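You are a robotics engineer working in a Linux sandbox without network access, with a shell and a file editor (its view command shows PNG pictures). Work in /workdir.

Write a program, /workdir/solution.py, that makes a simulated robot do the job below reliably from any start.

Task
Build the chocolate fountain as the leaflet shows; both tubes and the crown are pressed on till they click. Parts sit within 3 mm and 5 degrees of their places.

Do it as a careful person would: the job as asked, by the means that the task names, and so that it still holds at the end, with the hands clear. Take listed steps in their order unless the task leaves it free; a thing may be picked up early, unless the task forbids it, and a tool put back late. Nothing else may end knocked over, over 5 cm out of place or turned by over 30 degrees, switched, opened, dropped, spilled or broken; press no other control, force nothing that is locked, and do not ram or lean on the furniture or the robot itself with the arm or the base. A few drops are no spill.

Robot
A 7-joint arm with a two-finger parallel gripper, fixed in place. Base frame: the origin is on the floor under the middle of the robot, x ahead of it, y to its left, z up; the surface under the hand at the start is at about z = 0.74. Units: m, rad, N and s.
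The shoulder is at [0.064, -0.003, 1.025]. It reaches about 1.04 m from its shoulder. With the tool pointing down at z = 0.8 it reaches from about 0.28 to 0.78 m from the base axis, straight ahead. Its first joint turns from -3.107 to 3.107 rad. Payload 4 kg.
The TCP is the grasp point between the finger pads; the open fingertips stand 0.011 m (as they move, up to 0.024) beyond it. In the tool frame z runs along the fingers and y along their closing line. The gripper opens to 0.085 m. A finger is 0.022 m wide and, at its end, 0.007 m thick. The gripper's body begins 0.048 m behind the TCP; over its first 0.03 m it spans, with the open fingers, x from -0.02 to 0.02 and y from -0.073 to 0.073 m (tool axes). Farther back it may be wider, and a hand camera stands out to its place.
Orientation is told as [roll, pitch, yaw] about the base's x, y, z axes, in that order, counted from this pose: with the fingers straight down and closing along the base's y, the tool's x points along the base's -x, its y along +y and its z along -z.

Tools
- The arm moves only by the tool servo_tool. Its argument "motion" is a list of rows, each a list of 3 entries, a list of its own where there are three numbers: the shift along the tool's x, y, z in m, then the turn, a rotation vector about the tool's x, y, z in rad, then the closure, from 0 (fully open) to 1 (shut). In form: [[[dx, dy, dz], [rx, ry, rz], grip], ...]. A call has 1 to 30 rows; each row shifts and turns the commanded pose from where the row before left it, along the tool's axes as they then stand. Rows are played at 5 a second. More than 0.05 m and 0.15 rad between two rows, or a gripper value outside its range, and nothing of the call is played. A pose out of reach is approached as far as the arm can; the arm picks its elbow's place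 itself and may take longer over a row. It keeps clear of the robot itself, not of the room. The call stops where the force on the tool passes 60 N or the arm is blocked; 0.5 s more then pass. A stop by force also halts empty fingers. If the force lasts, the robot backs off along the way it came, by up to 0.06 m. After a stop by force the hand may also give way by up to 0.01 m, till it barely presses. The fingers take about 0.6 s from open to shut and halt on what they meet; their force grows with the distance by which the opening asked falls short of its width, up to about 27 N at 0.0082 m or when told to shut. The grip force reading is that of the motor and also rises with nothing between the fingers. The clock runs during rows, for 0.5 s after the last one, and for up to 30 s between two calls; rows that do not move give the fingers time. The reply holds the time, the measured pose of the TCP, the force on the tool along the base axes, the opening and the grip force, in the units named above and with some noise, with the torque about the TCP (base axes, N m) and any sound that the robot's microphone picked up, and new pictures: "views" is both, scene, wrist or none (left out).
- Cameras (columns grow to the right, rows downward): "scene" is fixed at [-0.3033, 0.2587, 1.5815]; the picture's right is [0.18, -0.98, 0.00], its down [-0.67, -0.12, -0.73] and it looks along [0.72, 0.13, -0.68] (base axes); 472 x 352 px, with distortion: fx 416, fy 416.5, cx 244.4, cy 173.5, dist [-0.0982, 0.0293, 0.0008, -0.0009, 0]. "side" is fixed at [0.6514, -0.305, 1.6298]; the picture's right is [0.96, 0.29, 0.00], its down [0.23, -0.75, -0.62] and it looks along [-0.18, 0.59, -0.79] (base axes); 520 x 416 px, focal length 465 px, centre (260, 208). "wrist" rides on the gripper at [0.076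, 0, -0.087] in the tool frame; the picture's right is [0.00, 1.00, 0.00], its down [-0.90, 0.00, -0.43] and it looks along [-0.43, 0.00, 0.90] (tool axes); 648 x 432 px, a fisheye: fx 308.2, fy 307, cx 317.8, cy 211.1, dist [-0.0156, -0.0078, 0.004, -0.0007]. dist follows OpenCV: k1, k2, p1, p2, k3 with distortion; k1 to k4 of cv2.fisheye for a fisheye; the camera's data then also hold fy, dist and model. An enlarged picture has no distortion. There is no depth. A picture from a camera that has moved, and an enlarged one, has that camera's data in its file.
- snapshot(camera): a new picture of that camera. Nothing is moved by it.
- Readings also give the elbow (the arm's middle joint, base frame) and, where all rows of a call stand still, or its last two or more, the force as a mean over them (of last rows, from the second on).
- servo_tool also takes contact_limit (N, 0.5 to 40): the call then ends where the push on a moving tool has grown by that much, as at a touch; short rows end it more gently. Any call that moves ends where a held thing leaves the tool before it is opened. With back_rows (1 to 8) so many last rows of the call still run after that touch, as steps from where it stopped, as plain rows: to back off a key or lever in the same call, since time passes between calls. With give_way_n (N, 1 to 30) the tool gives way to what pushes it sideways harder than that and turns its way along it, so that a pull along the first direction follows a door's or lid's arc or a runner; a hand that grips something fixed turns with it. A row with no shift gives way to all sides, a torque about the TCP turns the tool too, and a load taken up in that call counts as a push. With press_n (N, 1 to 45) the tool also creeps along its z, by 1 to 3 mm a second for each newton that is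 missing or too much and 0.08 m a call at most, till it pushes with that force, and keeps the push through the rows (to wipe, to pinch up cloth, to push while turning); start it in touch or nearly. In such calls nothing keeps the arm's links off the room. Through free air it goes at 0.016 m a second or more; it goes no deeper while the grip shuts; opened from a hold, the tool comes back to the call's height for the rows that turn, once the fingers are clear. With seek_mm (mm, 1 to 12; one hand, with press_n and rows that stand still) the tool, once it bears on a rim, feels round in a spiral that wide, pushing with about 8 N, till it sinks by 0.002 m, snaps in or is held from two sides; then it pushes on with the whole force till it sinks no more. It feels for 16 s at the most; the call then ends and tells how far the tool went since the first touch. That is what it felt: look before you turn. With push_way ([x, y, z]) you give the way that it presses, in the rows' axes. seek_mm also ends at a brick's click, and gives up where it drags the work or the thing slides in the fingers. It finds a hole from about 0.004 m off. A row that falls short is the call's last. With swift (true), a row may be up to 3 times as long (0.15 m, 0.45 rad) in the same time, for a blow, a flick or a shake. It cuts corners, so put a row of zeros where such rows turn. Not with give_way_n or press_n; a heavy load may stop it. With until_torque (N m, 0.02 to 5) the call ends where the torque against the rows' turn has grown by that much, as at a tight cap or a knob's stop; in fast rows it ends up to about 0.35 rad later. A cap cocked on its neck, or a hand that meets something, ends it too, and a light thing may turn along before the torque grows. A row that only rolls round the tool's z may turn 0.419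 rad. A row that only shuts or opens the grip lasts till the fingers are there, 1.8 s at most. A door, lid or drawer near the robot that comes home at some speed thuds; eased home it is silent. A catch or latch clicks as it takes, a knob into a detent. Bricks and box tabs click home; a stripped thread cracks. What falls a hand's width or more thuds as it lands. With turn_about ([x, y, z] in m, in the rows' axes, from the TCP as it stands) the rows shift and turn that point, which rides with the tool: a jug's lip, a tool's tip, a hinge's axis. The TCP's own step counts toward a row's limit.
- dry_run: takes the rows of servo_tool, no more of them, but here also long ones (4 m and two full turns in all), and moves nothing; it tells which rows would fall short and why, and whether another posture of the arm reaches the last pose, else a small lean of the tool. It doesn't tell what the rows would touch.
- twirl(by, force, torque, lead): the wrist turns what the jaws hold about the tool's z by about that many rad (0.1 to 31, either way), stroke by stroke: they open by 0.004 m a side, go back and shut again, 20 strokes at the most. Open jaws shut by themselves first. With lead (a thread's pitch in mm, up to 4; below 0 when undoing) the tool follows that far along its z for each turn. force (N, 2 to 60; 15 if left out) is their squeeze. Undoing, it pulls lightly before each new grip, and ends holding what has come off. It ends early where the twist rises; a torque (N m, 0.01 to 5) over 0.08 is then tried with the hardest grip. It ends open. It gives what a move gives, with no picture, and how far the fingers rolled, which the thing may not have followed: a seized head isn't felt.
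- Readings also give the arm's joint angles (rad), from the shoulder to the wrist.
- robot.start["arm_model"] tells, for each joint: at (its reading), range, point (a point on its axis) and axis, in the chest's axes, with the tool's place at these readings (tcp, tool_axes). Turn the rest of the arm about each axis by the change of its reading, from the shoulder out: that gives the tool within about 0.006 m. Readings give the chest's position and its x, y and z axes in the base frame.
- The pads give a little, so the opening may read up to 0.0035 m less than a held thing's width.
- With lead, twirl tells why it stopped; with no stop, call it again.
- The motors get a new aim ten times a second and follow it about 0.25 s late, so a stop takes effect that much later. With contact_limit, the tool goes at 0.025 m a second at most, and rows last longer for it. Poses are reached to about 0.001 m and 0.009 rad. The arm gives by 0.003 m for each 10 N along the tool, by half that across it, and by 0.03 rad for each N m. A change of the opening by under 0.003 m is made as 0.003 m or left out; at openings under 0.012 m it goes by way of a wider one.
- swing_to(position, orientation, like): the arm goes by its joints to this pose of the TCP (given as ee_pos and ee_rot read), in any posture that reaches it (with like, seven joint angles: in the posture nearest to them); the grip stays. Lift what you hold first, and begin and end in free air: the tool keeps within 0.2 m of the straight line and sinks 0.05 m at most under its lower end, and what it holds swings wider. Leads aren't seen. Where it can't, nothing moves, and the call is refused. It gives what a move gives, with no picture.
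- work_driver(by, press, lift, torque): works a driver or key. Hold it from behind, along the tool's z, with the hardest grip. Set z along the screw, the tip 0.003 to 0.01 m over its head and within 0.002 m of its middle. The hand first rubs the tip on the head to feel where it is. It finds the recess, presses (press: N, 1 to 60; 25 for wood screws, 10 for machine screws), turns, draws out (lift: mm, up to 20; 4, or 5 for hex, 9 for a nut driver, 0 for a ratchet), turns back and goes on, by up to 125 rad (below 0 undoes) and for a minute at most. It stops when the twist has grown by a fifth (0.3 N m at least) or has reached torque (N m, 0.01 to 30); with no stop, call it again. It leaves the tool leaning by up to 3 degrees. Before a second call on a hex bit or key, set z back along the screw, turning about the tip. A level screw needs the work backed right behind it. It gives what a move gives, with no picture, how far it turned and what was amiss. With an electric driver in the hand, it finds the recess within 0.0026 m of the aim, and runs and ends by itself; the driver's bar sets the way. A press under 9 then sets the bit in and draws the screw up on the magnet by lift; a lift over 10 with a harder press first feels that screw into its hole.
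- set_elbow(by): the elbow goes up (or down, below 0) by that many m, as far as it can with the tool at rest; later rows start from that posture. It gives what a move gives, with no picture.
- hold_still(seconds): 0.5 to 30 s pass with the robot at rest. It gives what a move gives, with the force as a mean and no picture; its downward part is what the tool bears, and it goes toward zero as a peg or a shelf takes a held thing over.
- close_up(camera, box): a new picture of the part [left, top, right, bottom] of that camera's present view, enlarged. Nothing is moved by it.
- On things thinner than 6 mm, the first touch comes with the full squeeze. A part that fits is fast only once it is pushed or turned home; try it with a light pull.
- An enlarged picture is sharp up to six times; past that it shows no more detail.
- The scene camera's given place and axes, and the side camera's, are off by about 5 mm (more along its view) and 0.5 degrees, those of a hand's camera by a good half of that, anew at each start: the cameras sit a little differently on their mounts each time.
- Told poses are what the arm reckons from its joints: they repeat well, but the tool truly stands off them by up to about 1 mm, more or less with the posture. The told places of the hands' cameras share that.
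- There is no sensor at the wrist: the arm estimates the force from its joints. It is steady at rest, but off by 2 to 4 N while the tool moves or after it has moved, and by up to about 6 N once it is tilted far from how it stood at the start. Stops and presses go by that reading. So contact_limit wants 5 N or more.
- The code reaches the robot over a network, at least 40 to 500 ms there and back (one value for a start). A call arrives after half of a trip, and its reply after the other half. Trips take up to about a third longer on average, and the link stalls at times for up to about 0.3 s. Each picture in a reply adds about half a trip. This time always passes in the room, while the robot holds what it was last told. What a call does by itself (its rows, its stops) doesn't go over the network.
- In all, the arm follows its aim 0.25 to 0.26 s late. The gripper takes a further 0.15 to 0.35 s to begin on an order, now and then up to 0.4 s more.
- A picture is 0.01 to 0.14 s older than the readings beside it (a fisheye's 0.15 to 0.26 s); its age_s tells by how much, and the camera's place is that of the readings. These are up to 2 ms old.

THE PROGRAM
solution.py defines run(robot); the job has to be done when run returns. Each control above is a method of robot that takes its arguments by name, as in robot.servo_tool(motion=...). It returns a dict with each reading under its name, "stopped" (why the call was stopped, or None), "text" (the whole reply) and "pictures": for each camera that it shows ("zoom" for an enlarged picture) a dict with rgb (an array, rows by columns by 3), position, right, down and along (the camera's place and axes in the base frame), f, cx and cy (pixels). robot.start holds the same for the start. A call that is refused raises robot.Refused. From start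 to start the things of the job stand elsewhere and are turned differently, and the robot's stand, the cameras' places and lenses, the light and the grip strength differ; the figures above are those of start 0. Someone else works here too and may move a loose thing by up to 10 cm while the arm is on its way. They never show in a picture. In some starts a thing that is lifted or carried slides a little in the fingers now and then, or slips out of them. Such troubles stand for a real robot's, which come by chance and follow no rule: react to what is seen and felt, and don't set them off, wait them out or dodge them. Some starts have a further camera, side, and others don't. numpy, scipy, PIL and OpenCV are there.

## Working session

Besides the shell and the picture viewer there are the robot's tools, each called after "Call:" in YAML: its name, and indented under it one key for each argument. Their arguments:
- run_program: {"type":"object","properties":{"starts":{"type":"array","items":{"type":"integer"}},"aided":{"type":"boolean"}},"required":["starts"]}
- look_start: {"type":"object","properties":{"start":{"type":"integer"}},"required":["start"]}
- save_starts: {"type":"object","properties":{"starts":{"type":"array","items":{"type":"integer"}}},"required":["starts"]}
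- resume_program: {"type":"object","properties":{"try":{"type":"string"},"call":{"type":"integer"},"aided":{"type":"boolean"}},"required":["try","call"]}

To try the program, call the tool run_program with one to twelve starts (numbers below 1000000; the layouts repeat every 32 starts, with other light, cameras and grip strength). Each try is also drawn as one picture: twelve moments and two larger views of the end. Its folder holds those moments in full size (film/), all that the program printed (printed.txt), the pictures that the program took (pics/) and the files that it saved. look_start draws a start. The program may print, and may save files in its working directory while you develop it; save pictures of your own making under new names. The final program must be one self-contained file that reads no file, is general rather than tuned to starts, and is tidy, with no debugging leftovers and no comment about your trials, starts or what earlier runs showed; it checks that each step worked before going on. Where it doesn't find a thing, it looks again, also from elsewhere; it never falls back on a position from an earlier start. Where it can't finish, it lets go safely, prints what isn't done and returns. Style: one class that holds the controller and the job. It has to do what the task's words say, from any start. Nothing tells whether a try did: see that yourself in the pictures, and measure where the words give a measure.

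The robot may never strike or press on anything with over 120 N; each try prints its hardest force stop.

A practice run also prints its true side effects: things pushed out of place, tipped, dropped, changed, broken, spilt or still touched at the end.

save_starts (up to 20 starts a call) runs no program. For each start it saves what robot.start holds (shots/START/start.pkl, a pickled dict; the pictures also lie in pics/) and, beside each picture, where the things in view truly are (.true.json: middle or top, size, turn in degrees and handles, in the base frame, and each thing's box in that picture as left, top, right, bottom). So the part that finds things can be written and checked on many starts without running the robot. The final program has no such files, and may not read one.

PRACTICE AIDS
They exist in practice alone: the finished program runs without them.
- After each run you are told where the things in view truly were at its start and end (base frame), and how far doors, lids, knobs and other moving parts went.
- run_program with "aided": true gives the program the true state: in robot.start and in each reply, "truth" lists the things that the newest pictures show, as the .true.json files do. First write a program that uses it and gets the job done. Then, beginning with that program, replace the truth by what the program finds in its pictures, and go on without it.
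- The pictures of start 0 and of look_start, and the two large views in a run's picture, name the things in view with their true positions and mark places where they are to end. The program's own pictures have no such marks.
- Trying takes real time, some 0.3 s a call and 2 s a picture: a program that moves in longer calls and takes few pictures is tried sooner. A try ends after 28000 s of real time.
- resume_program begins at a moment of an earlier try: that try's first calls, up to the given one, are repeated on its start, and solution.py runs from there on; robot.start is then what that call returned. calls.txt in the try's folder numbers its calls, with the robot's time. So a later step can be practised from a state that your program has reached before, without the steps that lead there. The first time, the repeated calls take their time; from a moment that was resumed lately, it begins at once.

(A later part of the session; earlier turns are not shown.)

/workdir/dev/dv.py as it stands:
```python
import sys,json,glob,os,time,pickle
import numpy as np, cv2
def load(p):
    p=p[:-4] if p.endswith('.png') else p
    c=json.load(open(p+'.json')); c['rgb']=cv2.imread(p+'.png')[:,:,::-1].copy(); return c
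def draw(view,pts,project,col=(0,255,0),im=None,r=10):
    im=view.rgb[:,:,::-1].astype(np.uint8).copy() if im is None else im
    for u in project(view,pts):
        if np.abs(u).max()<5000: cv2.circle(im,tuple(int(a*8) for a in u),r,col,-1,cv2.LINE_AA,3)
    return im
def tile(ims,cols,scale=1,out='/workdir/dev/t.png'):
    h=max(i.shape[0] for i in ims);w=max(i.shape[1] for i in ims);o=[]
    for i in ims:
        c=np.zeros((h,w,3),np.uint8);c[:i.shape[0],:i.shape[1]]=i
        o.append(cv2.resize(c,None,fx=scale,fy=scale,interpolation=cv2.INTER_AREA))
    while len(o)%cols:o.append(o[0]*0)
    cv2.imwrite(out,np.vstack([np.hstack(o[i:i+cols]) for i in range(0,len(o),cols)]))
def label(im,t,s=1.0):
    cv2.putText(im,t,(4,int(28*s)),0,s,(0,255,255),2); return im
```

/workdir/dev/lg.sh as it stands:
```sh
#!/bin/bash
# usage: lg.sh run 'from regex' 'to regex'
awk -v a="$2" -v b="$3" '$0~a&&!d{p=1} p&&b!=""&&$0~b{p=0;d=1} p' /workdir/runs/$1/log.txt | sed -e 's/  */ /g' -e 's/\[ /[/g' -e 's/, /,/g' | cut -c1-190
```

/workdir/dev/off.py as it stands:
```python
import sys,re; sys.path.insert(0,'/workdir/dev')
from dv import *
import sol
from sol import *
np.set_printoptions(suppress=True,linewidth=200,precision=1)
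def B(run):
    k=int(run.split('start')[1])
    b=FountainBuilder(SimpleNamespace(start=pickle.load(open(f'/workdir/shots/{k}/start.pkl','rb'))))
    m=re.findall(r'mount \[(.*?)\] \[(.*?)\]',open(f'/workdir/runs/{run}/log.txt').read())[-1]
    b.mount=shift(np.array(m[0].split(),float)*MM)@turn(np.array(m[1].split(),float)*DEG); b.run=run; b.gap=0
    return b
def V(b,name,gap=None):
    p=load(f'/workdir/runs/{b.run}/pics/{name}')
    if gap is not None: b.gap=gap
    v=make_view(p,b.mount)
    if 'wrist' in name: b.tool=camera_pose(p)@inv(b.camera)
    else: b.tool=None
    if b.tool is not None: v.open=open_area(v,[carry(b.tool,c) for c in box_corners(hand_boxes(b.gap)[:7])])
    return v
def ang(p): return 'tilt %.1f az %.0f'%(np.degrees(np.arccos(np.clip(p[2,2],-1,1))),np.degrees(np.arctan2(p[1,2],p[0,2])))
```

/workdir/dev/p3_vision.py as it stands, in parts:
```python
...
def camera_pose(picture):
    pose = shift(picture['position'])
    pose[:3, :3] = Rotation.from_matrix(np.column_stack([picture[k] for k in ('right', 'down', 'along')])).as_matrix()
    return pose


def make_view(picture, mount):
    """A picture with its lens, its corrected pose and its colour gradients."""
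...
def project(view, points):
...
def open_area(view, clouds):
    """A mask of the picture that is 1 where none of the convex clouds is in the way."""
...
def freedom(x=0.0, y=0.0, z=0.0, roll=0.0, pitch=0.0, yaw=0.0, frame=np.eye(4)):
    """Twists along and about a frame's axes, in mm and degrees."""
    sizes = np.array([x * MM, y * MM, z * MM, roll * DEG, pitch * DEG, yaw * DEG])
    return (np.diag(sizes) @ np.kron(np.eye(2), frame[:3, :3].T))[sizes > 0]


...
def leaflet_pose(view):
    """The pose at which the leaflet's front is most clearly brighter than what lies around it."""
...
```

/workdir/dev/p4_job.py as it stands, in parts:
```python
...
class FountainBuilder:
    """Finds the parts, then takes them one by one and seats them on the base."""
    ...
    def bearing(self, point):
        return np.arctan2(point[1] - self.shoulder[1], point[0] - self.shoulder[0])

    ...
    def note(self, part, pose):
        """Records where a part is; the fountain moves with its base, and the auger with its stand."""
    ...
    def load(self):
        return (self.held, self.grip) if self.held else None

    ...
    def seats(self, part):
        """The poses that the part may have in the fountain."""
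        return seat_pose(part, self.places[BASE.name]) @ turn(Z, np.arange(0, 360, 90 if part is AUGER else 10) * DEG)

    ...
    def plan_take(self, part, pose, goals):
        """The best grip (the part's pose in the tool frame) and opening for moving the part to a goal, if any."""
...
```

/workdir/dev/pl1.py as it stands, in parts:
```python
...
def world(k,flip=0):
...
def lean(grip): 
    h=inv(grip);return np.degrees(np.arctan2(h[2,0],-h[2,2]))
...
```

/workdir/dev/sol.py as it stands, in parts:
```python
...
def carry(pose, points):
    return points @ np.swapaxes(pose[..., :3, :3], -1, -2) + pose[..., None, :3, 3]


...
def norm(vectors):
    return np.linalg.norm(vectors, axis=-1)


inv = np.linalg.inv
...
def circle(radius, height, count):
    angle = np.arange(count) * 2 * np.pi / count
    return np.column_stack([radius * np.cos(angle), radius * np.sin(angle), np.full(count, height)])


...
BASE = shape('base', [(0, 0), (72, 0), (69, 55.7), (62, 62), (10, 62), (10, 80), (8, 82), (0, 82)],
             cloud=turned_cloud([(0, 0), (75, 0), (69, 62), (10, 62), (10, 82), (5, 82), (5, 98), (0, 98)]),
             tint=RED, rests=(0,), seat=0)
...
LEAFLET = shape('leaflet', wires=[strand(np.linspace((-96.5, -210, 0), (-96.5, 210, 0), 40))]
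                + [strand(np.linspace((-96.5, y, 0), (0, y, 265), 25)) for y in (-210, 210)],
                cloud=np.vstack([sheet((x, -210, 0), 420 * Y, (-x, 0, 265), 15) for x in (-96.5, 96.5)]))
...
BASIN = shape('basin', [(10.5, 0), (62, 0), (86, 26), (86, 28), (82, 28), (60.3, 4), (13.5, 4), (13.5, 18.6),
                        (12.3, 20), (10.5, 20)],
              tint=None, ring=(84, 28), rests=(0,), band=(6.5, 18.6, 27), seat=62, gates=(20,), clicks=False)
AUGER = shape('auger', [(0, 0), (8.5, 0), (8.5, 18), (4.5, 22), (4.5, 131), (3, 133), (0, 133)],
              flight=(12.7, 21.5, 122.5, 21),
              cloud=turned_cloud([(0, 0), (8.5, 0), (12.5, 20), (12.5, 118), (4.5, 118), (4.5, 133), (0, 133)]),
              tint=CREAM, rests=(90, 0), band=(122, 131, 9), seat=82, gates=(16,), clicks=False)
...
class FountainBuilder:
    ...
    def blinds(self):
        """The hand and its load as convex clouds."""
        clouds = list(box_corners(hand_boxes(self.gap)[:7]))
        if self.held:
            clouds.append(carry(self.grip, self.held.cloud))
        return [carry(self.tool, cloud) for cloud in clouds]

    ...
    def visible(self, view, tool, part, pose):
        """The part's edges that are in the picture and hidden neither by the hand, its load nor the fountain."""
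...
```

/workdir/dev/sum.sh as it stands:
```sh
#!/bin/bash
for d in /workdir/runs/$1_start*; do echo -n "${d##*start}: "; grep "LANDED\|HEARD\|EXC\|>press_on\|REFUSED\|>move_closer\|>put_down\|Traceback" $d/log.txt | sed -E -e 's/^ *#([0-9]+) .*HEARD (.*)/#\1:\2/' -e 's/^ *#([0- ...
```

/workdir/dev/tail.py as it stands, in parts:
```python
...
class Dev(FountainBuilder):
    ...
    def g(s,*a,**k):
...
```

```bash
cd /workdir && dev/lg.sh 030_start43 '>add auger' 'cannot be reached' | grep -v "servo\|swing" | cut -c1-200 | head -40; grep "mount\|pin yaw" runs/030_start43/log.txt; grep -h -A3 ">>plan_take auger" runs/0[0-2]*_start{11,107}/log.txt | grep "plan lean"
```

```text
>add auger
>>find base
>>find_pin 
 fountain score 0.73 n 438 at [387.4 510.6 740.4] moved [0.3 0.8 0.4] ERR [0.4 0.6]
 fountain score 0.75 n 437 at [387.5 510.3 740.3] moved [0.1 -0.3 0.3] ERR [0.5 0.3]
 pin yaw -43.63221845865257
 fit[find_pin] zoom pin score 0.83 n 112 at [387. 509.9 781.8] moved [-0.4 -0.7 0.8] tilt 0.0 az 0 yaw 46.3
 fit[find_pin] zoom pin score 0.83 n 112 at [387.2 509.6 781.9] moved [-0.3 -0.7 0.9] tilt 0.0 az 0 yaw 46.4
>>locate auger
>>>find base auger
>>>search 
>>>find base auger
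 fit[locate] wide auger stand score 0.81 n 64 at [95.1 625.3 751.8] moved [-0.8 0.1 -0.2] tilt 0.0 az 0 yaw 56.5 ERR [-0.9 1.3 -0.2] tilt 0 yaw -33.0 (#128)
 fit[locate] wide long tube score 0.00 n 0 at [431.1 343.9 760.2] moved [0. 0. 0.] tilt 85.6 az 32 yaw 32.3 ERR [0.1 2.9 0.2] tilt 86 yaw -148.0 (#128)
 fit[locate] wide large tier score 0.45 n 188 at [646.1 456. 757.1] moved [0.8 -0.9 0.1] tilt 0.0 az 0 yaw 0.0 ERR [0.1 1. 0.1] tilt 0 yaw -57.0 (#128)
 fit[locate] wide stepped tube score 0.00 n 0 at [614.3 193.8 760.3] moved [0. 0. 0.] tilt 96.6 az 41 yaw -138.9 ERR [-2.7 3.8 0.3] tilt 97 yaw 41.0 (#128)
 fit[locate] wide medium tier score 0.51 n 33 at [762.2 316.3 754.9] moved [-4.1 -0. -0.6] tilt 0.0 az 0 yaw 0.0 ERR [-1.8 0.3 -1.1] tilt 0 yaw 75.0 (#128)
 fit[locate] wide small tier score 0.00 n 0 at [535.1 275.9 754. ] moved [0. 0. 0.] tilt 0.0 az 0 yaw 0.0 ERR [-0.9 2.9 0. ] tilt 0 yaw -74.0 (#128)
 fit[locate] wide crown score 0.00 n 0 at [255.7 452.5 752. ] moved [0. 0. 0.] tilt 0.0 az 0 yaw 0.0 ERR [0.7 2.5 0. ] tilt 0 yaw -99.0 (#128)
>>plan_take auger
>>move_closer auger
    mount [-0.1  1.7 -4.9] [-0.12 -0.02 -0.01]
    pin yaw -43.63221845865257
    plan lean 5 gap 25 cpu 0.1grep: runs/0[0-2]*_start107/log.txt: No such file or directory
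```

```bash
cd /workdir && for k in 6 15 44; do echo == $k; dev/lg.sh 030_start$k 'FORCED DROP crown' 'END' | grep  "LANDED\|confirm\|EXC\|plan lean\|>take\|>put_down\|measure.*ERR\|grip. zoom" | cut -c1-170 | awk '!s[$0]++' | head -24; done
```

```text
== 6
 LANDED ('steel crown',[0.212,0.494,0.762],75,0)
 EXC in look_past_load RuntimeError('the crown slipped out of the fingers')
 confirm first 0.55 [149. 636. 747.] tilt 106.6 az -115 yaw 107.1 | 0.50 [164. 618. 779.] tilt 106.6 az -115 yaw 107.0 | 0.50 [142. 639. 748.] tilt 73.4 az 65 yaw 106.0
 confirm then 0.38 [165. 621. 774.] tilt 99.9 az -115 yaw 121.4 | 0.37 [143. 635. 758.] tilt 80.1 az 65 yaw 120.2 TRUE ([0.212,0.494,0.762],75,92.0)
 confirm first 0.53 [183. 668. 755.] tilt 65.7 az 65 yaw 85.7 | 0.52 [188. 634. 769.] tilt 101.1 az -25 yaw 91.3 | 0.51 [188. 636. 765.] tilt 101.1 az -25 yaw 91.2
 confirm then 0.29 [190. 635. 770.] tilt 96.2 az -26 yaw 79.4 | 0.45 [170. 669. 761.] tilt 80.5 az 65 yaw 108.4 | 0.28 [190. 634. 770.] tilt 96.0 az -24 yaw 94.9 TRUE ([0
 confirm first 0.49 [212. 492. 763.] tilt 74.6 az -116 yaw -111.9 | 0.49 [212. 492. 763.] tilt 74.6 az -116 yaw -111.9 | 0.46 [212. 492. 763.] tilt 74.6 az -116 yaw -126.
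 confirm then 0.51 [212. 492. 763.] tilt 74.7 az -116 yaw -111.9 | 0.51 [212. 492. 763.] tilt 74.7 az -116 yaw -111.9 | 0.51 [212. 492. 763.] tilt 74.7 az -116 yaw -126.5
 plan lean -70 gap 68 cpu 0.0
>>take crown
 fit[measure] zoom crown score 0.36 n 123 at [209.3 493.8 763.1] moved [-2.2 0.7 0.6] tilt 74.7 az -116 yaw -112.2 ERR [-2.7 -0.2 1.1] tilt 75 yaw 92.0 (#659)
 fit[measure] zoom crown score 0.44 n 114 at [212.3 492.6 763.1] moved [2.9 -1.2 0.6] tilt 74.7 az -116 yaw -112.0 ERR [0.3 -1.4 1.1] tilt 75 yaw 92.0 (#661)
 fit[measure] zoom crown score 0.44 n 163 at [212.4 492.3 763.1] moved [0.2 -0.3 0.6] tilt 74.7 az -116 yaw -112.0 ERR [0.4 -1.7 1.1] tilt 75 yaw 92.0 (#663)
 fit[check_grip] zoom crown score 0.45 n 157 at [213.3 492. 822.8] moved [0.8 -0. -0.6] tilt 74.8 az -115 yaw -111.9 ERR [0.3 -1. -0.2] tilt 75 yaw 97.0 (#666)
 confirm first 0.52 [146. 660. 755.] tilt 70.7 az 155 yaw 127.5 | 0.51 [147. 658. 760.] tilt 70.8 az 155 yaw 127.4 | 0.50 [183. 665. 760.] tilt 74.2 az 65 yaw 91.8
 confirm then 0.29 [149. 653. 770.] tilt 78.9 az 159 yaw 114.5 | 0.49 [183. 665. 758.] tilt 76.0 az 65 yaw 94.6 | 0.49 [179. 666. 760.] tilt 76.0 az 65 yaw 94.5 TRUE ([0.
 confirm first 0.50 [188. 633. 771.] tilt 101.1 az -25 yaw 113.3 | 0.35 [176. 611. 785.] tilt 97.0 az -116 yaw 126.4
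 confirm then 0.28 [190. 634. 773.] tilt 100.4 az -27 yaw 110.8 | 0.26 [176. 616. 778.] tilt 95.7 az -113 yaw 133.0 TRUE ([0.216,0.499,0.762],75,108.0)
 confirm first 0.49 [146. 347. 751.] tilt 67.7 az -135 yaw -115.5 | 0.49 [119. 374. 753.] tilt 67.8 az -135 yaw -143.2 | 0.48 [148. 343. 748.] tilt 67.7 az -135 yaw -110.
 confirm then TRUE ([0.216,0.499,0.762],75,108.0)
 confirm first 0.55 [181. 622. 779.] tilt 91.7 az 155 yaw 46.4 | 0.54 [187. 635. 780.] tilt 88.3 az -25 yaw 48.4 | 0.54 [192. 646. 778.] tilt 91.7 az 155 yaw -71.4
 confirm then 0.52 [178. 623. 781.] tilt 101.2 az 155 yaw -0.6 | 0.34 [184. 633. 786.] tilt 79.1 az -25 yaw 3.0 | 0.39 [192. 648. 767.] tilt 99.7 az 155 yaw -35.5 | 0.38 
 confirm first 0.52 [214. 634. 754.] tilt 91.7 az 155 yaw 48.5
 confirm first 0.52 [142. 649. 757.] tilt 83.0 az 155 yaw 147.1 | 0.52 [145. 655. 755.] tilt 83.0 az 155 yaw 94.8 | 0.51 [144. 648. 774.] tilt 83.0 az 155 yaw 147.1
== 15
 LANDED ('steel crown',[0.436,0.145,0.752],180,0)
 EXC in look_past_load RuntimeError('the crown slipped out of the fingers')
 confirm first 0.74 [435. 146. 753.] tilt 179.7 az 101 yaw -113.8 | 0.74 [435. 146. 753.] tilt 179.7 az 101 yaw 6.4 | 0.74 [435. 146. 753.] tilt 179.7 az 95 yaw -143.7
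 confirm then 0.70 [436. 144. 752.] tilt 179.6 az -128 yaw -113.8 | 0.69 [436. 144. 752.] tilt 179.5 az -128 yaw 6.4 | 0.69 [436. 144. 752.] tilt 179.5 az -126 yaw -143.7
 confirm first 0.53 [385. 78. 773.] tilt 78.9 az 180 yaw -151.0 | 0.42 [384. 65. 768.] tilt 78.9 az 180 yaw -149.9 | 0.41 [384. 64. 765.] tilt 78.9 az 180 yaw -128.4
 confirm then 0.35 [383. 76. 769.] tilt 84.1 az 180 yaw -133.9 | 0.29 [382. 65. 764.] tilt 84.2 az 180 yaw -112.8 | 0.33 [371. 66. 770.] tilt 99.9 az -1 yaw -125.8 TRUE (
 confirm first 0.52 [394. 240. 751.] tilt 80.6 az 180 yaw 124.8 | 0.49 [394. 239. 754.] tilt 80.5 az 180 yaw 148.9 | 0.42 [371. 232. 750.] tilt 99.5 az -0 yaw 124.2
 confirm then TRUE ([0.436,0.145,0.752],180,-74.0)
 plan lean 30 gap 68 cpu 0.0
 plan lean -65 gap 68 cpu 0.1
 plan lean 60 gap 68 cpu 0.1
 plan lean 35 gap 68 cpu 0.1
 plan lean 30 gap 68 cpu 0.1
 plan lean -65 gap 68 cpu 0.2
 plan lean 65 gap 68 cpu 0.1
 plan lean 40 gap 68 cpu 0.1
 plan lean -60 gap 68 cpu 0.1
 plan lean -60 gap 68 cpu 0.2
 plan lean 70 gap 68 cpu 0.1
 plan lean -70 gap 68 cpu 0.1
 plan lean -75 gap 68 cpu 0.1
 plan lean 55 gap 68 cpu 0.1
 plan lean -65 gap 68 cpu 0.0
 plan lean -55 gap 68 cpu 0.0
== 44
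 LANDED ('steel crown',[0.582,0.294,0.752],180,0)
 EXC in look_past_load RuntimeError('the crown slipped out of the fingers')
 confirm first 0.71 [582. 294. 752.] tilt 179.3 az 56 yaw -62.2 | 0.71 [582. 294. 752.] tilt 179.3 az 60 yaw -33.0 | 0.71 [582. 294. 752.] tilt 179.3 az 66 yaw 54.2
 confirm then 0.69 [581. 294. 752.] tilt 179.6 az -85 yaw -62.2 | 0.68 [581. 294. 753.] tilt 179.7 az -94 yaw -33.0 | 0.67 [581. 294. 753.] tilt 179.5 az -72 yaw 54.2 | 0
 confirm first 0.64 [340. 185. 751.] tilt 109.7 az 45 yaw -148.7 | 0.64 [348. 191. 778.] tilt 109.7 az 45 yaw -148.7 | 0.63 [344. 195. 776.] tilt 109.7 az 45 yaw -147.4
 confirm then TRUE ([0.582,0.294,0.752],180,-58.0)
 confirm first 0.59 [353. 224. 852.] tilt 109.7 az 45 yaw -148.6
 plan lean 65 gap 68 cpu 0.1
 plan lean 50 gap 68 cpu 0.1
 plan lean 30 gap 68 cpu 0.1
 plan lean -65 gap 68 cpu 0.0
 plan lean -60 gap 68 cpu 0.2
 plan lean 55 gap 68 cpu 0.1
 plan lean 60 gap 68 cpu 0.1
 plan lean 45 gap 68 cpu 0.1
 plan lean -65 gap 68 cpu 0.1
 plan lean -70 gap 68 cpu 0.2
 plan lean 75 gap 68 cpu 0.2
 plan lean -70 gap 68 cpu 0.1
 plan lean -75 gap 68 cpu 0.1
 plan lean 40 gap 68 cpu 0.1
 plan lean -65 gap 68 cpu 0.2
 plan lean 70 gap 68 cpu 0.1
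 plan lean -95 gap 68 cpu 0.1
```

Call:
save_starts:
  starts: [43,40,44,42,75,107,139,171,203,235,51,83,115,147]

```text
shots/43: start.pkl, pics/000_scene.true.json, pics/000_wrist.true.json, pics/000_side.true.json
shots/40: start.pkl, pics/000_scene.true.json, pics/000_wrist.true.json, pics/000_side.true.json
shots/44: start.pkl, pics/000_scene.true.json, pics/000_wrist.true.json, pics/000_side.true.json
shots/42: start.pkl, pics/000_scene.true.json, pics/000_wrist.true.json, pics/000_side.true.json
shots/75: start.pkl, pics/000_scene.true.json, pics/000_wrist.true.json, pics/000_side.true.json
shots/107: start.pkl, pics/000_scene.true.json, pics/000_wrist.true.json, pics/000_side.true.json
shots/139: start.pkl, pics/000_scene.true.json, pics/000_wrist.true.json, pics/000_side.true.json
shots/171: start.pkl, pics/000_scene.true.json, pics/000_wrist.true.json, pics/000_side.true.json
shots/203: start.pkl, pics/000_scene.true.json, pics/000_wrist.true.json, pics/000_side.true.json
shots/235: start.pkl, pics/000_scene.true.json, pics/000_wrist.true.json, pics/000_side.true.json
shots/51: start.pkl, pics/000_scene.true.json, pics/000_wrist.true.json, pics/000_side.true.json
shots/83: start.pkl, pics/000_scene.true.json, pics/000_wrist.true.json, pics/000_side.true.json
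shots/115: start.pkl, pics/000_scene.true.json, pics/000_wrist.true.json, pics/000_side.true.json
shots/147: start.pkl, pics/000_scene.true.json, pics/000_wrist.true.json, pics/000_side.true.json
```

```bash
cd /workdir/dev && cat > pl6.py <<'E'
from pl1 import *
import pl1
for k in (11,43,75,107,139,171,203,235,19,51,83,115):
    b=FountainBuilder(SimpleNamespace(start=pickle.load(open(f'/workdir/shots/{k}/start.pkl','rb'))))
    w=world(k%32); b.places=w.places; b.pin_yaw=w.pin_yaw
    b.built=[BASIN]; b.note(BASE,b.places['base'])
    P=b.places['auger']; g=b.plan_take(AUGER,P,b.seats(AUGER))
    T={t['name']:t for f in glob.glob(f'/workdir/shots/{k}/pics/*.true.json') for t in json.load(open(f))['things']}
    print(k,b.shoulder.round(4),T['fountain base']['centre'],'bearing %.3f'%b.bearing(P[:3,3]),g and lean(g[0]))
E
python pl6.py; grep -n "meets_head\|HEAD_" p4_job.py
```

```text
11 [ 0.0598 -0.0002  1.0248] [0.387, 0.51, 0.789] bearing 1.513 4.999999999999999
43 [0.0598 0.     1.0248] [0.387, 0.51, 0.789] bearing 1.513 4.999999999999999
75 [ 0.06   -0.0003  1.0249] [0.387, 0.51, 0.789] bearing 1.513 4.999999999999999
107 [0.0601 0.0001 1.0247] [0.387, 0.51, 0.789] bearing 1.513 4.999999999999999
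139 [0.06   0.0001 1.0249] [0.387, 0.51, 0.789] bearing 1.513 4.999999999999999
171 [0.0601 0.     1.0247] [0.387, 0.51, 0.789] bearing 1.513 4.999999999999999
203 [0.0601 0.     1.0247] [0.387, 0.51, 0.789] bearing 1.513 4.999999999999999
235 [ 0.0601 -0.0001  1.0249] [0.387, 0.51, 0.789] bearing 1.513 4.999999999999999
19 [0.06   0.     1.0249] [0.557, 0.452, 0.789] bearing 1.313 9.999999999999996
51 [ 0.0601 -0.0001  1.0248] [0.557, 0.451, 0.789] bearing 1.313 9.999999999999996
83 [0.06   0.     1.0248] [0.557, 0.451, 0.789] bearing 1.313 9.999999999999996
115 [ 0.06   -0.0002  1.0249] [0.557, 0.452, 0.789] bearing 1.313 9.999999999999996
13:HEAD_BEARING, HEAD_HEIGHT = 1.42, 1.395  # beyond this bearing, the forearm has to stay under the robot's head
167:    def meets_head(self, joints):
170:        return (joints[..., 0] > HEAD_BEARING) & (forearm > HEAD_HEIGHT)
180:        return np.where((slack > 0.08) & (jump < 1.0) & ~self.meets_head(joints).any(axis=-1), cost, np.inf)
227:            if (first and self.meets_head(corners[1])) or (second and self.meets_head(corners[2])):
```

```bash
cd /workdir && grep "fit\[search\]\|LANDED\|>survey\|>calibrate" runs/030_start43/log.txt | cut -c1-190 | head -50; grep -h "fit\[search\] wide leaflet" runs/0[23]*/log.txt | sed -E 's/.*score ([0-9.]+) n ([0-9]+).*/\1/' | sort -n | uniq -c | awk '{printf "%s:%s ",$2,$1}'
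```

```text
>calibrate 
>>>survey 
    fit[search] wide basin score 0.36 n 414 at [285.5 688.6 753.4] moved [ 2.4  1.7 -0.6] tilt 0.0 az 0 yaw 0.0 ERR [-4.5  1.6 -0.6] tilt 0 yaw -44.0 (#18)
    fit[search] zoom long tube score 0.16 n 212 at [381.9 488.3 761. ] moved [  5.4 -21.9   0.8] tilt 85.6 az -110 yaw -110.5 ERR [-49.1 147.3   1. ] tilt 86 yaw -148.0 (#18)
    fit[search] zoom auger stand score 0.81 n 64 at [ 95.6 625.7 746.5] moved [10.5  0.8 -5.5] tilt 0.0 az 0 yaw 56.4 ERR [-0.4  1.7 -5.5] tilt 0 yaw -33.0 (#18)
    fit[search] zoom basin score 0.46 n 414 at [288.4 688.7 751. ] moved [ 5.3  1.8 -3. ] tilt 0.0 az 0 yaw 0.0 ERR [-1.6  1.7 -3. ] tilt 0 yaw -44.0 (#18)
    fit[search] zoom long tube score 0.32 n 246 at [407.2 835.5 759.7] moved [  1.8 -21.9  -0.5] tilt 85.6 az 114 yaw 114.1 ERR [-23.8 494.5  -0.3] tilt 86 yaw -148.0 (#18)
    fit[search] zoom long tube score 0.16 n 246 at [321.8 538.3 760.1] moved [ 2.7  6.4 -0.1] tilt 85.6 az -109 yaw -108.7 ERR [-109.2  197.3    0.1] tilt 86 yaw -148.0 (#18)
    fit[search] zoom stepped tube score 0.14 n 219 at [375.4 556.8 760.4] moved [  2.4 -11.2   0.1] tilt 96.6 az -105 yaw 75.3 ERR [-241.6  366.8    0.4] tilt 97 yaw 41.0 (#18)
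    fit[search] zoom stepped tube score 0.16 n 247 at [348.9 485.1 760.2] moved [ 2.9  7.2 -0.1] tilt 96.6 az 69 yaw -110.8 ERR [-268.1  295.1    0.2] tilt 97 yaw 41.0 (#18)
    fit[search] zoom long tube score 0.13 n 215 at [382.2 441.9 760.3] moved [ -6.9 -17.2   0.1] tilt 85.6 az -112 yaw -112.5 ERR [-48.8 100.9   0.3] tilt 86 yaw -148.0 (#18)
    fit[search] wide crown score 0.66 n 183 at [254.8 454.  752.2] moved [ 4.7 -7.7  0.2] tilt 0.0 az 0 yaw 0.0 ERR [-0.2  4.   0.2] tilt 0 yaw -99.0 (#27)
    fit[search] zoom base score 0.53 n 306 at [388.3 511.9 784.9] moved [ 6.8 -1.6 -4.1] tilt 0.0 az 0 yaw 0.0 ERR [ 1.3  1.9 -4.1] tilt 0 yaw -43.0 (#27)
    fit[search] zoom long tube score 0.50 n 241 at [431.1 343.9 758.1] moved [ 1.6 -1.6 -2.1] tilt 85.6 az 32 yaw 32.3 ERR [ 0.1  2.9 -1.9] tilt 86 yaw -148.0 (#27)
    fit[search] zoom crown score 0.83 n 183 at [255.7 452.5 749.4] moved [ 5.6 -9.2 -2.6] tilt 0.0 az 0 yaw 0.0 ERR [ 0.7  2.5 -2.6] tilt 0 yaw -99.0 (#27)
    fit[search] zoom small tier score 0.65 n 174 at [535.1 275.9 752.9] moved [13.  -9.8 -1.1] tilt 0.0 az 0 yaw 0.0 ERR [-0.9  2.9 -1.1] tilt 0 yaw -74.0 (#27)
    fit[search] zoom large tier score 0.55 n 200 at [645.3 456.9 755.7] moved [-0.   0.  -1.3] tilt 0.0 az 0 yaw 0.0 ERR [-0.7  1.9 -1.3] tilt 0 yaw -57.0 (#27)
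    fit[search] zoom stepped tube score 0.47 n 226 at [614.3 193.8 759.4] moved [-1.2 -1.7 -0.8] tilt 96.6 az 41 yaw -138.9 ERR [-2.7  3.8 -0.6] tilt 97 yaw 41.0 (#27)
    fit[search] wide leaflet score 0.51 n 68 at [ 71.6 676.  872.5] moved [-1.8 -1.  -0. ] tilt 0.0 az 0 yaw 44.9
    fit[search] wide small tier score 0.18 n 173 at [703.2 321.9 754.1] moved [1.6 0.4 0.1] tilt 0.0 az 0 yaw 0.0 ERR [167.2  48.9   0.1] tilt 0 yaw -74.0 (#33)
    fit[search] wide medium tier score 0.44 n 208 at [765.9 317.9 755.3] moved [ 3.3 -0.3 -0.2] tilt 0.0 az 0 yaw 0.0 ERR [ 1.9  1.9 -0.7] tilt 0 yaw 75.0 (#37)
    fit[search] zoom medium tier score 0.59 n 208 at [766.3 316.3 753.7] moved [ 3.7 -1.9 -1.8] tilt 0.0 az 0 yaw 0.0 ERR [ 2.3  0.3 -2.3] tilt 0 yaw 75.0 (#37)
    LANDED ('steel basin', [0.288, 0.688, 0.754], 0, 0)
>>>>survey 
    fit[search] wide basin score 0.60 n 398 at [287.9 689.4 754.1] moved [-0.8  3.7  0.1] tilt 0.0 az 0 yaw 0.0 ERR [-0.1  1.4  0.1] tilt 0 yaw -43.0 (#79)
    fit[search] zoom basin score 0.81 n 397 at [288.4 688.1 754.4] moved [-0.3  2.4  0.4] tilt 0.0 az 0 yaw 0.0 ERR [0.4 0.1 0.4] tilt 0 yaw -43.0 (#79)
0.44:1 0.46:1 0.47:1 0.51:1 0.72:1 0.76:1 
```

```bash
cd /workdir/dev && cat > lf.py <<'E'
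from off import *
import pl1
b=FountainBuilder(SimpleNamespace(start=pickle.load(open('/workdir/shots/0/start.pkl','rb'))))
out=[]
for d in sorted(glob.glob('/workdir/runs/02[3478]_*')+glob.glob('/workdir/runs/030_*')):
    k=int(d.split('start')[1]); w=pl1.world(k%32); L=w.places.get('leaflet')
    p0=load(d+'/pics/000_wrist'); o=[]
    for f in sorted(glob.glob(d+'/pics/*wrist.png'))[1:5]:
        p=load(f[:-4]); v=make_view(p,np.eye(4)); b.gap=0; b.tool=camera_pose(p)@inv(b.camera); v.open=open_area(v,b.blinds())
        fit=b.fit(v,LEAFLET,leaflet_pose(v),freedom(15,15,2,yaw=4))
        err=norm((fit.pose-L)[:2,3]) if L is not None else -1
        cl=carry(fit.pose,LEAFLET.cloud); things=np.vstack([w.places[n][:3,3] for n in w.places if n!='leaflet'])
        loc=carry(inv(fit.pose),things); inside=((np.abs(loc[:,0])<0.1)&(np.abs(loc[:,1])<0.21)).sum()
        out.append((d[-11:],os.path.basename(f)[:3],fit.score,fit.count,err,inside))
pickle.dump(out,open('lf.pkl','wb'))
T=[o for o in out if 0<=o[4]<0.03]; F=[o for o in out if o[4]>=0.03]
print(len(T),len(F),len(out))
print('true',np.sort([o[2] for o in T if o[3]>40]).round(2).tolist())
print('false',[(o[0],o[1],round(o[2],2),o[3],round(o[4],2),int(o[5])) for o in sorted(F,key=lambda o:-o[2]) if o[3]>25][:14])
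runs=sorted(set(o[0] for o in out)); print('best true per run',[round(max([o[2] for o in T if o[0]==r and o[3]>40],default=0),2) for r in runs])
E
time python lf.py
```

```text
45 31 168
true [0.51, 0.55, 0.57, 0.59, 0.6, 0.6, 0.6, 0.61, 0.62, 0.63, 0.63, 0.64, 0.64, 0.65, 0.65, 0.66, 0.66, 0.67, 0.67, 0.68, 0.69, 0.7, 0.7, 0.7, 0.71, 0.71, 0.71, 0.71, 0.73, 0.73, 0.73, 0.74, 0.74, 0.75, 0.75, 0.75, 0.76, 0.76, 0.77, 0.77, 0.78, 0.78, 0.81, 0.83]
false [('027_start27', '034', np.float64(0.65), 53, np.float64(0.57), 0), ('/023_start4', '037', np.float64(0.61), 59, np.float64(0.56), 0), ('024_start11', '008', np.float64(0.53), 70, np.float64(1.02), 0), ('030_start43', '035', np.float64(0.51), 68, np.float64(0.45), 2), ('/028_start8', '025', np.float64(0.46), 76, np.float64(1.28), 0), ('/028_start8', '008', np.float64(0.44), 78, np.float64(1.18), 0), ('024_start11', '028', np.float64(0.44), 69, np.float64(0.44), 2), ('030_start42', '025', np.float64(0.35), 55, np.float64(0.21), 0), ('/023_start3', '018', np.float64(0.33), 78, np.float64(1.13), 0), ('030_start43', '012', np.float64(0.32), 56, np.float64(0.17), 0), ('/023_start4', '050', np.float64(0.3), 66, np.float64(0.6), 2), ('028_start41', '030', np.float64(0.26), 70, np.float64(0.83), 0), ('/028_start0', '028', np.float64(0.23), 47, np.float64(0.16), 1), ('/027_start9', '029', np.float64(0.23), 71, np.float64(0.83), 0)]
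best true per run [np.float64(0.74), np.float64(0.81), np.float64(0.75), np.float64(0.76), np.float64(0.71), np.float64(0.71), np.float64(0.76), np.float64(0.77), np.float64(0.77), np.float64(0.7), np.float64(0.7), 0, np.float64(0.71), 0, 0, 0, 0, 0, 0, 0, 0, 0, 0, 0, 0, 0, np.float64(0.67), 0, 0, np.float64(0.74), 0, np.float64(0.78), 0, np.float64(0.71), 0, 0, 0, np.float64(0.83), np.float64(0.67), 0, 0, 0]
real	0m34.882s
user	0m33.177s
sys	0m2.711s
```

```bash
cd /workdir/dev && cat > lf2.py <<'E'
from off import *
b=FountainBuilder(SimpleNamespace(start=pickle.load(open('/workdir/shots/0/start.pkl','rb'))))
ims=[]
for d,n in (('027_start27','034'),('023_start4','037'),('024_start11','008'),('030_start43','035'),('028_start8','025'),('028_start8','008')):
    p=load(f'/workdir/runs/{d}/pics/{n}_wrist'); v=make_view(p,np.eye(4)); b.gap=0; b.tool=camera_pose(p)@inv(b.camera); v.open=open_area(v,b.blinds())
    fit=b.fit(v,LEAFLET,leaflet_pose(v),freedom(15,15,2,yaw=4)); im=np.ascontiguousarray(p['rgb'][:,:,::-1])
    for u in project(v,b.visible(v,b.tool,LEAFLET,fit.pose)[0]): cv2.circle(im,tuple(int(a) for a in u),2,(0,255,0),-1)
    ims.append(label(im,d+' %.2f'%fit.score,0.8))
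tile(ims,3,0.75)
E
python lf2.py
```

```text
(no output)
```

View /workdir/dev/t.png

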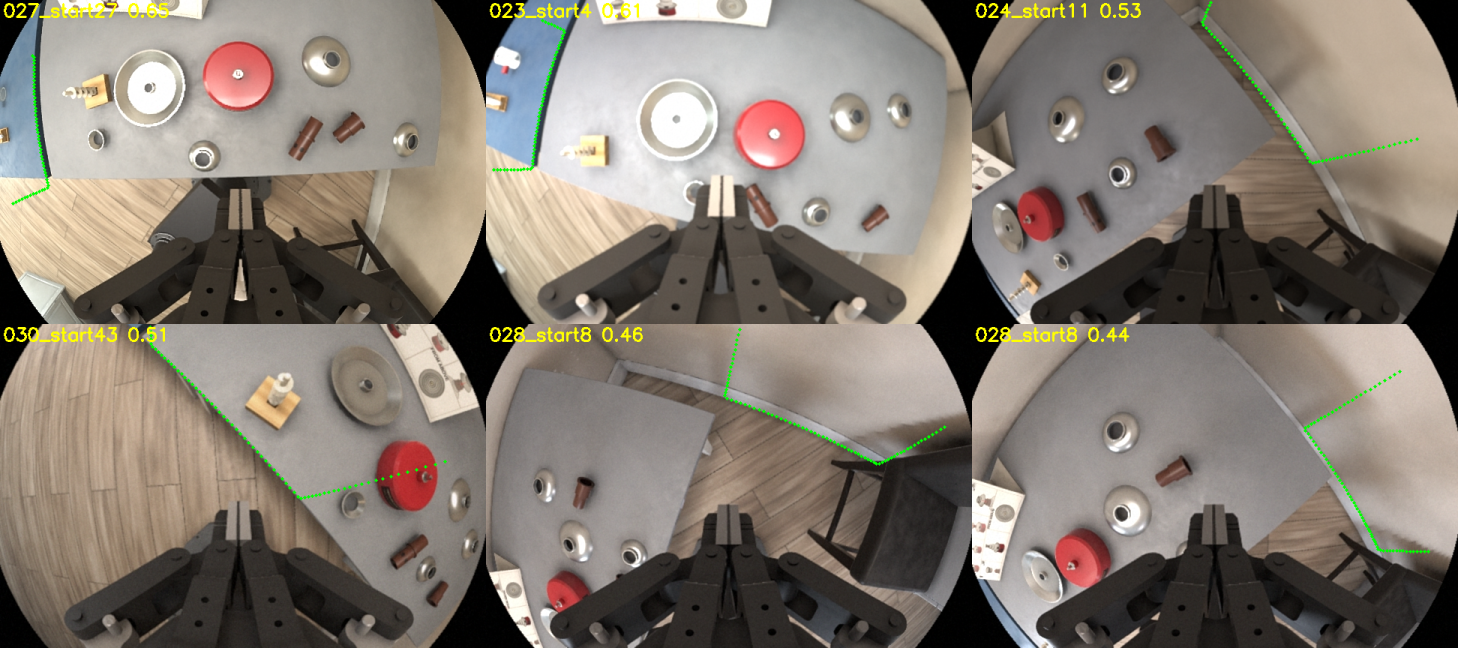

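```bash
cd /workdir && dev/lg.sh 030_start40 'FORCED DROP auger' '>add long' | grep -v "fit.locate\|>find\|>search \|>>measure\|>check_grip\|confirm\|servo 1x" | cut -c1-175 | head -70; grep -n "force" runs/030_start40/log.txt | grep -i "60\|passes\|stopped" | cut -c1-250 | head -5
```

```text
 FORCED DROP auger [38. 528. 874.] tilt 0.5 az -31 yaw -76.1 [0. 0. 0.]
 #127 166.9 servo 7x d[0. 0. 0.] r0.0 -> p[36.9,527.8,953.6] f[0.6,0.2,-0.5] gap 20.3 gf 0 
 #128 168.7 servo 4x d[0. 0. 0.] r0.0 -> p[36.9,527.8,953.6] f[0.6,0.3,-0.6] gap 0.0 gf 32 
 LANDED ('white auger',[0.069,0.463,0.765],108,0)
 EXC in add RuntimeError('the auger slipped out of the fingers')
>draw_back 
>add auger
>>locate auger
>>>>survey 
>>>>search_fallen auger
 #131 171.1 servo 4x d[0. 0. 0.] r0.0 -> p[36.9,527.8,953.6] f[0.7,0.2,-0.6] gap 0.0 gf 31 
 #132 173.7 swing [1.67 0.01 0. 2.05 0. 0.7 -0. ] dq0.12 -> p[18.6,395.3,1011.7] f[-0.1,1.7,0.3] gap 0.0 gf 31 
 #143 205.6 swing [1.66 0.1 0. 2.15 0. 0.51 -0. ] dq0.13 -> p[23.7,402.1,959.7] f[-0.2,1.5,1.1] gap 0.0 gf 31 
 #146 209.8 swing [1.68 0.16 0. 1.97 0. 0.63 -0. ] dq0.04 -> p[12.0,445.7,986.6] f[-0.3,-0.5,0.5] gap 0.0 gf 31 
 #149 swing_to REFUSED it found no way there; nothing moved {'position': [-0.044,0.38,1.003],'orientation': [0.0,0.175,-1.303],'like': [1.839,0.133,0.0,1.879,0.0,0.955,-0.001]
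 #150 213.8 servo 2x d[-22.4 -33.2 -15.1] r7.5 -> p[-18.0,415.1,993.5] f[0.1,1.3,0.1] gap 0.0 gf 31 
 #151 215.7 servo 2x d[-25.5 -33.2 -16.9] r7.6 -> p[-44.8,380.0,1003.1] f[0.0,1.0,-0.3] gap 0.0 gf 32 
 #154 220.5 swing [1.55 -0.06 -0. 1.98 0. 0.84 -0. ] dq0.05 -> p[67.9,385.8,1052.0] f[-0.6,1.3,-1.4] gap 0.0 gf 31 
>>plan_take auger
>>move_closer auger
>>>plan_take auger
 plan lean -90 gap 25 cpu 0.1
>>>plan_take auger
 plan lean -110 gap 16 cpu 0.1
>>>take auger
 #158 225.3 swing [1.5 0.47 0. 1.94 -0. 0.73 0.4 ] dq0.04 -> p[89.7,402.7,857.2] f[1.0,0.7,0.5] gap 0.0 gf 31 
 #160 228.1 servo 4x d[0. 0. 0.] r0.0 -> p[89.9,402.3,857.2] f[0.8,0.9,0.5] gap 16.1 gf 0 
 fit[measure] zoom auger score 0.64 n 228 at [71. 463.5 766.8] moved [1.2 0. -1.9] tilt 109.4 az -72 yaw 156.5 ERR [2. 0.5 1.8] tilt 108 yaw -179.0 (#161)
 #162 231.4 servo cont=8 11x d[0.7 1.1 50.8] r1.0 -> p[90.7,403.1,806.3] f[0.2,1.2,0.7] gap 16.1 gf 0 
 fit[measure] zoom auger score 0.63 n 217 at [70.7 463.3 766.4] moved [-0.2 -0.1 -0.4] tilt 109.2 az -72 yaw 152.6 ERR [1.7 0.3 1.4] tilt 108 yaw -179.0 (#163)
 #164 234.2 servo cont=8 9x d[-0. -0.3 40.2] r0.2 -> p[90.7,402.7,765.4] f[0.4,0.9,1.2] gap 16.1 gf 0 
 fit[measure] zoom auger score 0.63 n 160 at [68.6 470.9 768.6] moved [0.9 -1.8 -1.3] tilt 109.4 az -72 yaw -98.3 ERR [-0.4 7.9 3.6] tilt 108 yaw -179.0 (#165)
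 EXC in take RuntimeError('the auger has shifted')
>draw_back 
 #166 236.0 servo 4x d[0. 0. 0.] r0.0 -> p[90.7,402.7,765.7] f[0.5,0.9,1.2] gap 16.1 gf 0 
 #167 238.3 servo 9x d[0. -0. -90.] r0.0 -> p[91.1,403.8,856.0] f[0.0,1.1,-0.8] gap 16.1 gf 0 
>add auger
>>locate auger
 #168 240.4 swing [1.55 -0.04 -0. 1.96 0. 0.84 -0. ] dq0.05 -> p[66.8,393.2,1052.4] f[0.5,1.3,0.1] gap 16.1 gf 0 
>>plan_take auger
 plan lean 105 gap 16 cpu 0.5
>>take auger
 #172 247.4 swing [1.48 0.19 -0.02 2. -0.04 0.72 -1.32] dq0.03 -> p[79.9,406.5,954.9] f[0.1,1.4,0.7] gap 16.1 gf 0 
 #173 251.9 swing [1.46 0.42 0. 2.04 -0.07 0.6 -2.66] dq0.02 -> p[93.3,392.8,855.6] f[-0.2,2.5,0.4] gap 16.1 gf 0 
 #175 254.3 servo 4x d[0. 0. 0.] r0.0 -> p[92.9,393.6,855.6] f[-0.5,1.9,0.5] gap 16.1 gf 0 
 fit[measure] zoom auger score 0.60 n 257 at [70.4 464.7 764.5] moved [0.5 1.3 -3.8] tilt 108.2 az -72 yaw 175.2 ERR [1.4 1.7 -0.5] tilt 108 yaw -179.0 (#176)
 #177 257.6 servo cont=8 11x d[-3. -0.8 51.6] r1.9 -> p[91.9,400.2,804.1] f[-0.4,0.3,0.9] gap 16.1 gf 0 
 fit[measure] zoom auger score 0.62 n 151 at [70.2 464.8 765.3] moved [-0.2 0.1 0.9] tilt 108.1 az -72 yaw 177.7 ERR [1.2 1.8 0.3] tilt 108 yaw -179.0 (#178)
 #179 260.3 servo cont=8 8x d[-0.3 0.2 39. ] r0.1 -> p[92.0,402.3,765.2] f[0.7,0.8,1.1] gap 16.1 gf 0 
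 fit[measure] zoom auger score 0.59 n 83 at [70.3 464.6 765.1] moved [0.1 -0.3 -0.3] tilt 107.7 az -72 yaw 177.7 ERR [1.3 1.6 0.1] tilt 108 yaw -179.0 (#181)
 #182 263.1 servo 4x d[0. 0. 0.] r0.0 -> p[90.6,402.2,765.1] f[1.2,1.1,1.7] gap 8.8 gf 39 
 #183 265.1 servo 7x d[-3.2 0. -59.9] r0.0 -> p[90.0,403.0,825.4] f[0.7,0.4,0.1] gap 8.8 gf 39 
 grip change [0. 0. 0.] [0. 0. 0.]
 fit[check_grip] zoom auger score 0.19 n 61 at [69.7 465.4 825.5] moved [0. 0. 0.] tilt 107.8 az -72 yaw 177.6 ERR [-0.3 0.4 -0.5] tilt 108 yaw -179.0 (#184)
>>seat auger
>>>put_down 
 #185 269.9 swing [1.35 0.65 0.03 1.72 -0.05 0.62 -1.32] dq0.01 -> p[181.8,507.1,827.3] f[0.4,1.4,0.1] gap 8.8 gf 39 
 #186 274.4 swing [1.18 0.79 0. 1.43 -0. 0.67 0.01] dq0.03 -> p[299.1,581.4,832.5] f[0.1,-0.1,0.5] gap 8.8 gf 38 
 grip change [0. 0. 0.] [0. 0. 0.]
 fit[check_grip] zoom auger score 0.22 n 63 at [275.7 523.3 812.5] moved [0. -0. -0.] tilt 90.1 az 68 yaw -21.8 ERR [0.7 0.3 -0.5] tilt 90 yaw -22.0 (#188)
 #189 277.8 servo cont=7 8x d[-10.1 0. 38.7] r0.0 -> p[299.1,580.6,792.3] f[-0.1,0.9,0.4] gap 8.8 gf 39 
 #190 280.4 servo cont=7 9x d[-6.6 0. 25.3] r0.0 -> p[299.3,581.5,771.7] f[-0.2,0.7,2.0] gap 8.8 gf 39 STOP row 9: 
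>>>>let_go 
 #192 283.2 servo 4x d[0. 0. 0.] r0.0 -> p[299.3,581.5,771.8] f[0.0,0.8,1.3] gap 16.1 gf 0 
 #193 285.6 servo 9x d[-0. 0. -90.] r0.0 -> p[290.5,560.6,858.9] f[0.0,0.8,-1.2] gap 16.4 gf 0 
 EXC in seat RuntimeError('the auger cannot be seated with this grip')
>draw_back 
 #194 286.9 servo 4x d[0. 0. 0.] r0.0 -> p[290.6,560.5,858.3] f[0.1,0.8,-1.1] gap 16.4 gf 0 
 #195 289.3 servo 9x d[-0. 0. -90.] r0.0 -> p[282.0,539.4,946.2] f[0.9,0.5,-0.5] gap 16.4 gf 0 
>add auger
601:     TEXT moment: [-0.26, 0.18, -0.31] | heard: snap | stops so far: 1, the hardest at 60 N | stopped in row 2: the force on the tool passed its limit at 60 N (the readings are from after the stop); the commanded pose is now the measured one
650:     TEXT mean force: [-1.68, 1.61, -0.47] | moment: [-0.24, 0.03, -0.24] | heard: thud | stops so far: 1, the hardest at 60 N
899:     TEXT mean force: [-1.94, 0.67, 0.1] | moment: [0.03, 0.07, -0.22] | heard: thud | stops so far: 1, the hardest at 60 N
```

```bash
cd /workdir && dev/sum.sh 030 | grep "^19" | sed -E 's/LANDED \([^)]*\)//g; s/\[[a-z_]+: the [a-z ]+ slipped out of the fingers\]/SLIP/g; s/  +/ /g' | cut -c1-400; awk '/score 0.45 n 157 at \[213.3/{p=1} p' runs/030_start6/log.txt | head -14 | cut -c1-200
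```

```text
19: #49:thud SLIP SLIP SLIP #270:snap #293:thud SLIP #357:thud SLIP #393:REF #428:snap SLIP SLIP #594:thud SLIP #642:snap, pop press_on small tier [press_on: the small tier cannot be reached] press_on small tier [press_on: the small tier cannot be reached] press_on small tier [press_on: the small tier cannot be reached] press_on small tier [press_on: the small tier cannot be reached] press_on smal
    fit[check_grip] zoom crown score 0.45 n 157 at [213.3 492.  822.8] moved [ 0.8 -0.  -0.6] tilt 74.8 az -115 yaw -111.9 ERR [ 0.3 -1.  -0.2] tilt 75 yaw 97.0 (#666)
>>seat crown
>>>find base
>>>look_past_load 
  #667 1018.8 swing [ 1.29  0.39  0.02  1.7  -0.    0.73 -0.16] dq0.13 -> p[210.4, 497.0, 895.5] f[-1.2, -1.8, 2.8] gap 0.0 gf 19 STOP ing le 
     TEXT moment: [0.23, -0.23, 0.06] | stopped: the held thing left the tool; the commanded pose is now the measured one
    EXC in look_past_load RuntimeError('the crown slipped out of the fingers')
>draw_back 
  #669 1022.0 servo  4x d[0. 0. 0.] r0.0 -> p[209.8, 494.4, 889.5] f[-1.2, -0.6, 2.8] gap 68.1 gf 0  
  #670 1024.4 servo  9x d[  0.  -0. -90.] r0.0 -> p[204.0, 479.1, 979.2] f[0.1, 0.7, 0.2] gap 68.1 gf 0  
>add crown
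>>locate crown
>>>find base crown
>>>>survey 
```

```bash
cd /workdir && sed -n 586,606p runs/030_start40/log.txt | cut -c1-210; grep -h "force stops\|hardest at" runs/02[3-8]*/log.txt | head -3
```

```text
  #371 535.3 servo cont=7 8x d[-15.2  -0.2  16. ] r0.0 -> p[376.1, 358.0, 895.5] f[-1.7, -2.3, 0.3] gap 32.5 gf 38 STOP row 4: 
>>>press_home long tube
  #373 537.3 servo  2x d[-1.4 -0.   1.4] r0.0 -> p[376.0, 358.2, 895.3] f[-2.4, -3.3, 5.3] gap 32.5 gf 38  
  #374 538.4 servo  2x d[-1.4 -0.   1.4] r0.0 -> p[375.9, 358.1, 894.6] f[-2.4, -3.0, 7.5] gap 32.5 gf 38  
  #375 539.3 servo  2x d[-1.4 -0.   1.4] r0.0 -> p[376.1, 358.2, 894.5] f[-4.2, -3.5, 10.5] gap 32.5 gf 38  
  #376 540.2 servo  2x d[-1.4 -0.   1.4] r0.0 -> p[375.8, 358.1, 894.2] f[-3.7, -3.8, 14.0] gap 32.5 gf 38  
  #377 541.2 servo  2x d[-1.4 -0.   1.4] r0.0 -> p[375.8, 358.2, 894.2] f[-5.9, -4.6, 18.6] gap 32.5 gf 38  
  #378 542.1 servo  2x d[-1.4 -0.   1.4] r0.0 -> p[375.7, 358.2, 894.2] f[-6.4, -5.1, 22.1] gap 32.8 gf 38  
  #379 543.1 servo  2x d[-1.4 -0.   1.4] r0.0 -> p[375.7, 358.2, 894.1] f[-7.0, -5.8, 25.9] gap 32.8 gf 38  
  #380 544.0 servo  2x d[-1.4 -0.   1.4] r0.0 -> p[375.3, 358.2, 894.1] f[-7.4, -6.1, 29.6] gap 32.8 gf 39  
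  #381 545.2 servo  3x d[-1.4 -0.   1.4] r0.0 -> p[375.3, 358.2, 893.9] f[-8.3, -7.1, 33.3] gap 32.8 gf 38  
  #382 546.4 servo  3x d[-1.4 -0.   1.4] r0.0 -> p[376.6, 357.7, 890.2] f[-5.1, -6.4, 28.1] gap 32.5 gf 38  
  #383 547.3 servo  2x d[-1.4 -0.   1.4] r0.0 -> p[376.3, 357.7, 890.1] f[-4.7, -6.3, 33.2] gap 32.5 gf 39  
  #384 548.3 servo  2x d[-1.4 -0.   1.4] r0.0 -> p[376.4, 357.5, 889.5] f[-6.5, -7.0, 34.9] gap 32.5 gf 38  
  #385 549.2 servo  3x d[-1.4 -0.   1.4] r0.0 -> p[374.2, 357.9, 887.5] f[-4.0, -1.5, 1.7] gap 32.5 gf 38 STOP row 2: HEARD snap
     TEXT moment: [-0.26, 0.18, -0.31] | heard: snap | stops so far: 1, the hardest at 60 N | stopped in row 2: the force on the tool passed its limit at 60 N (the readings are from after the stop); the command
>>>let_go 
  #387 552.9 servo  4x d[0. 0. 0.] r0.0 -> p[374.0, 358.0, 887.7] f[1.0, 0.4, -0.7] gap 49.7 gf 0  
  #388 555.2 servo  9x d[ -0.   0. -90.] r0.0 -> p[316.3, 378.8, 950.9] f[1.4, 0.6, -2.0] gap 49.7 gf 0  
>>is_seated long tube
    fit[is_seated] zoom long tube score 0.60 n 186 at [381.1 356.2 855.1] moved [-1.2 -1.   0.1] tilt 0.6 az -127 yaw -17.5 ERR [1.1 1.2 0.1] tilt 0 yaw 153.0 (#389)
```

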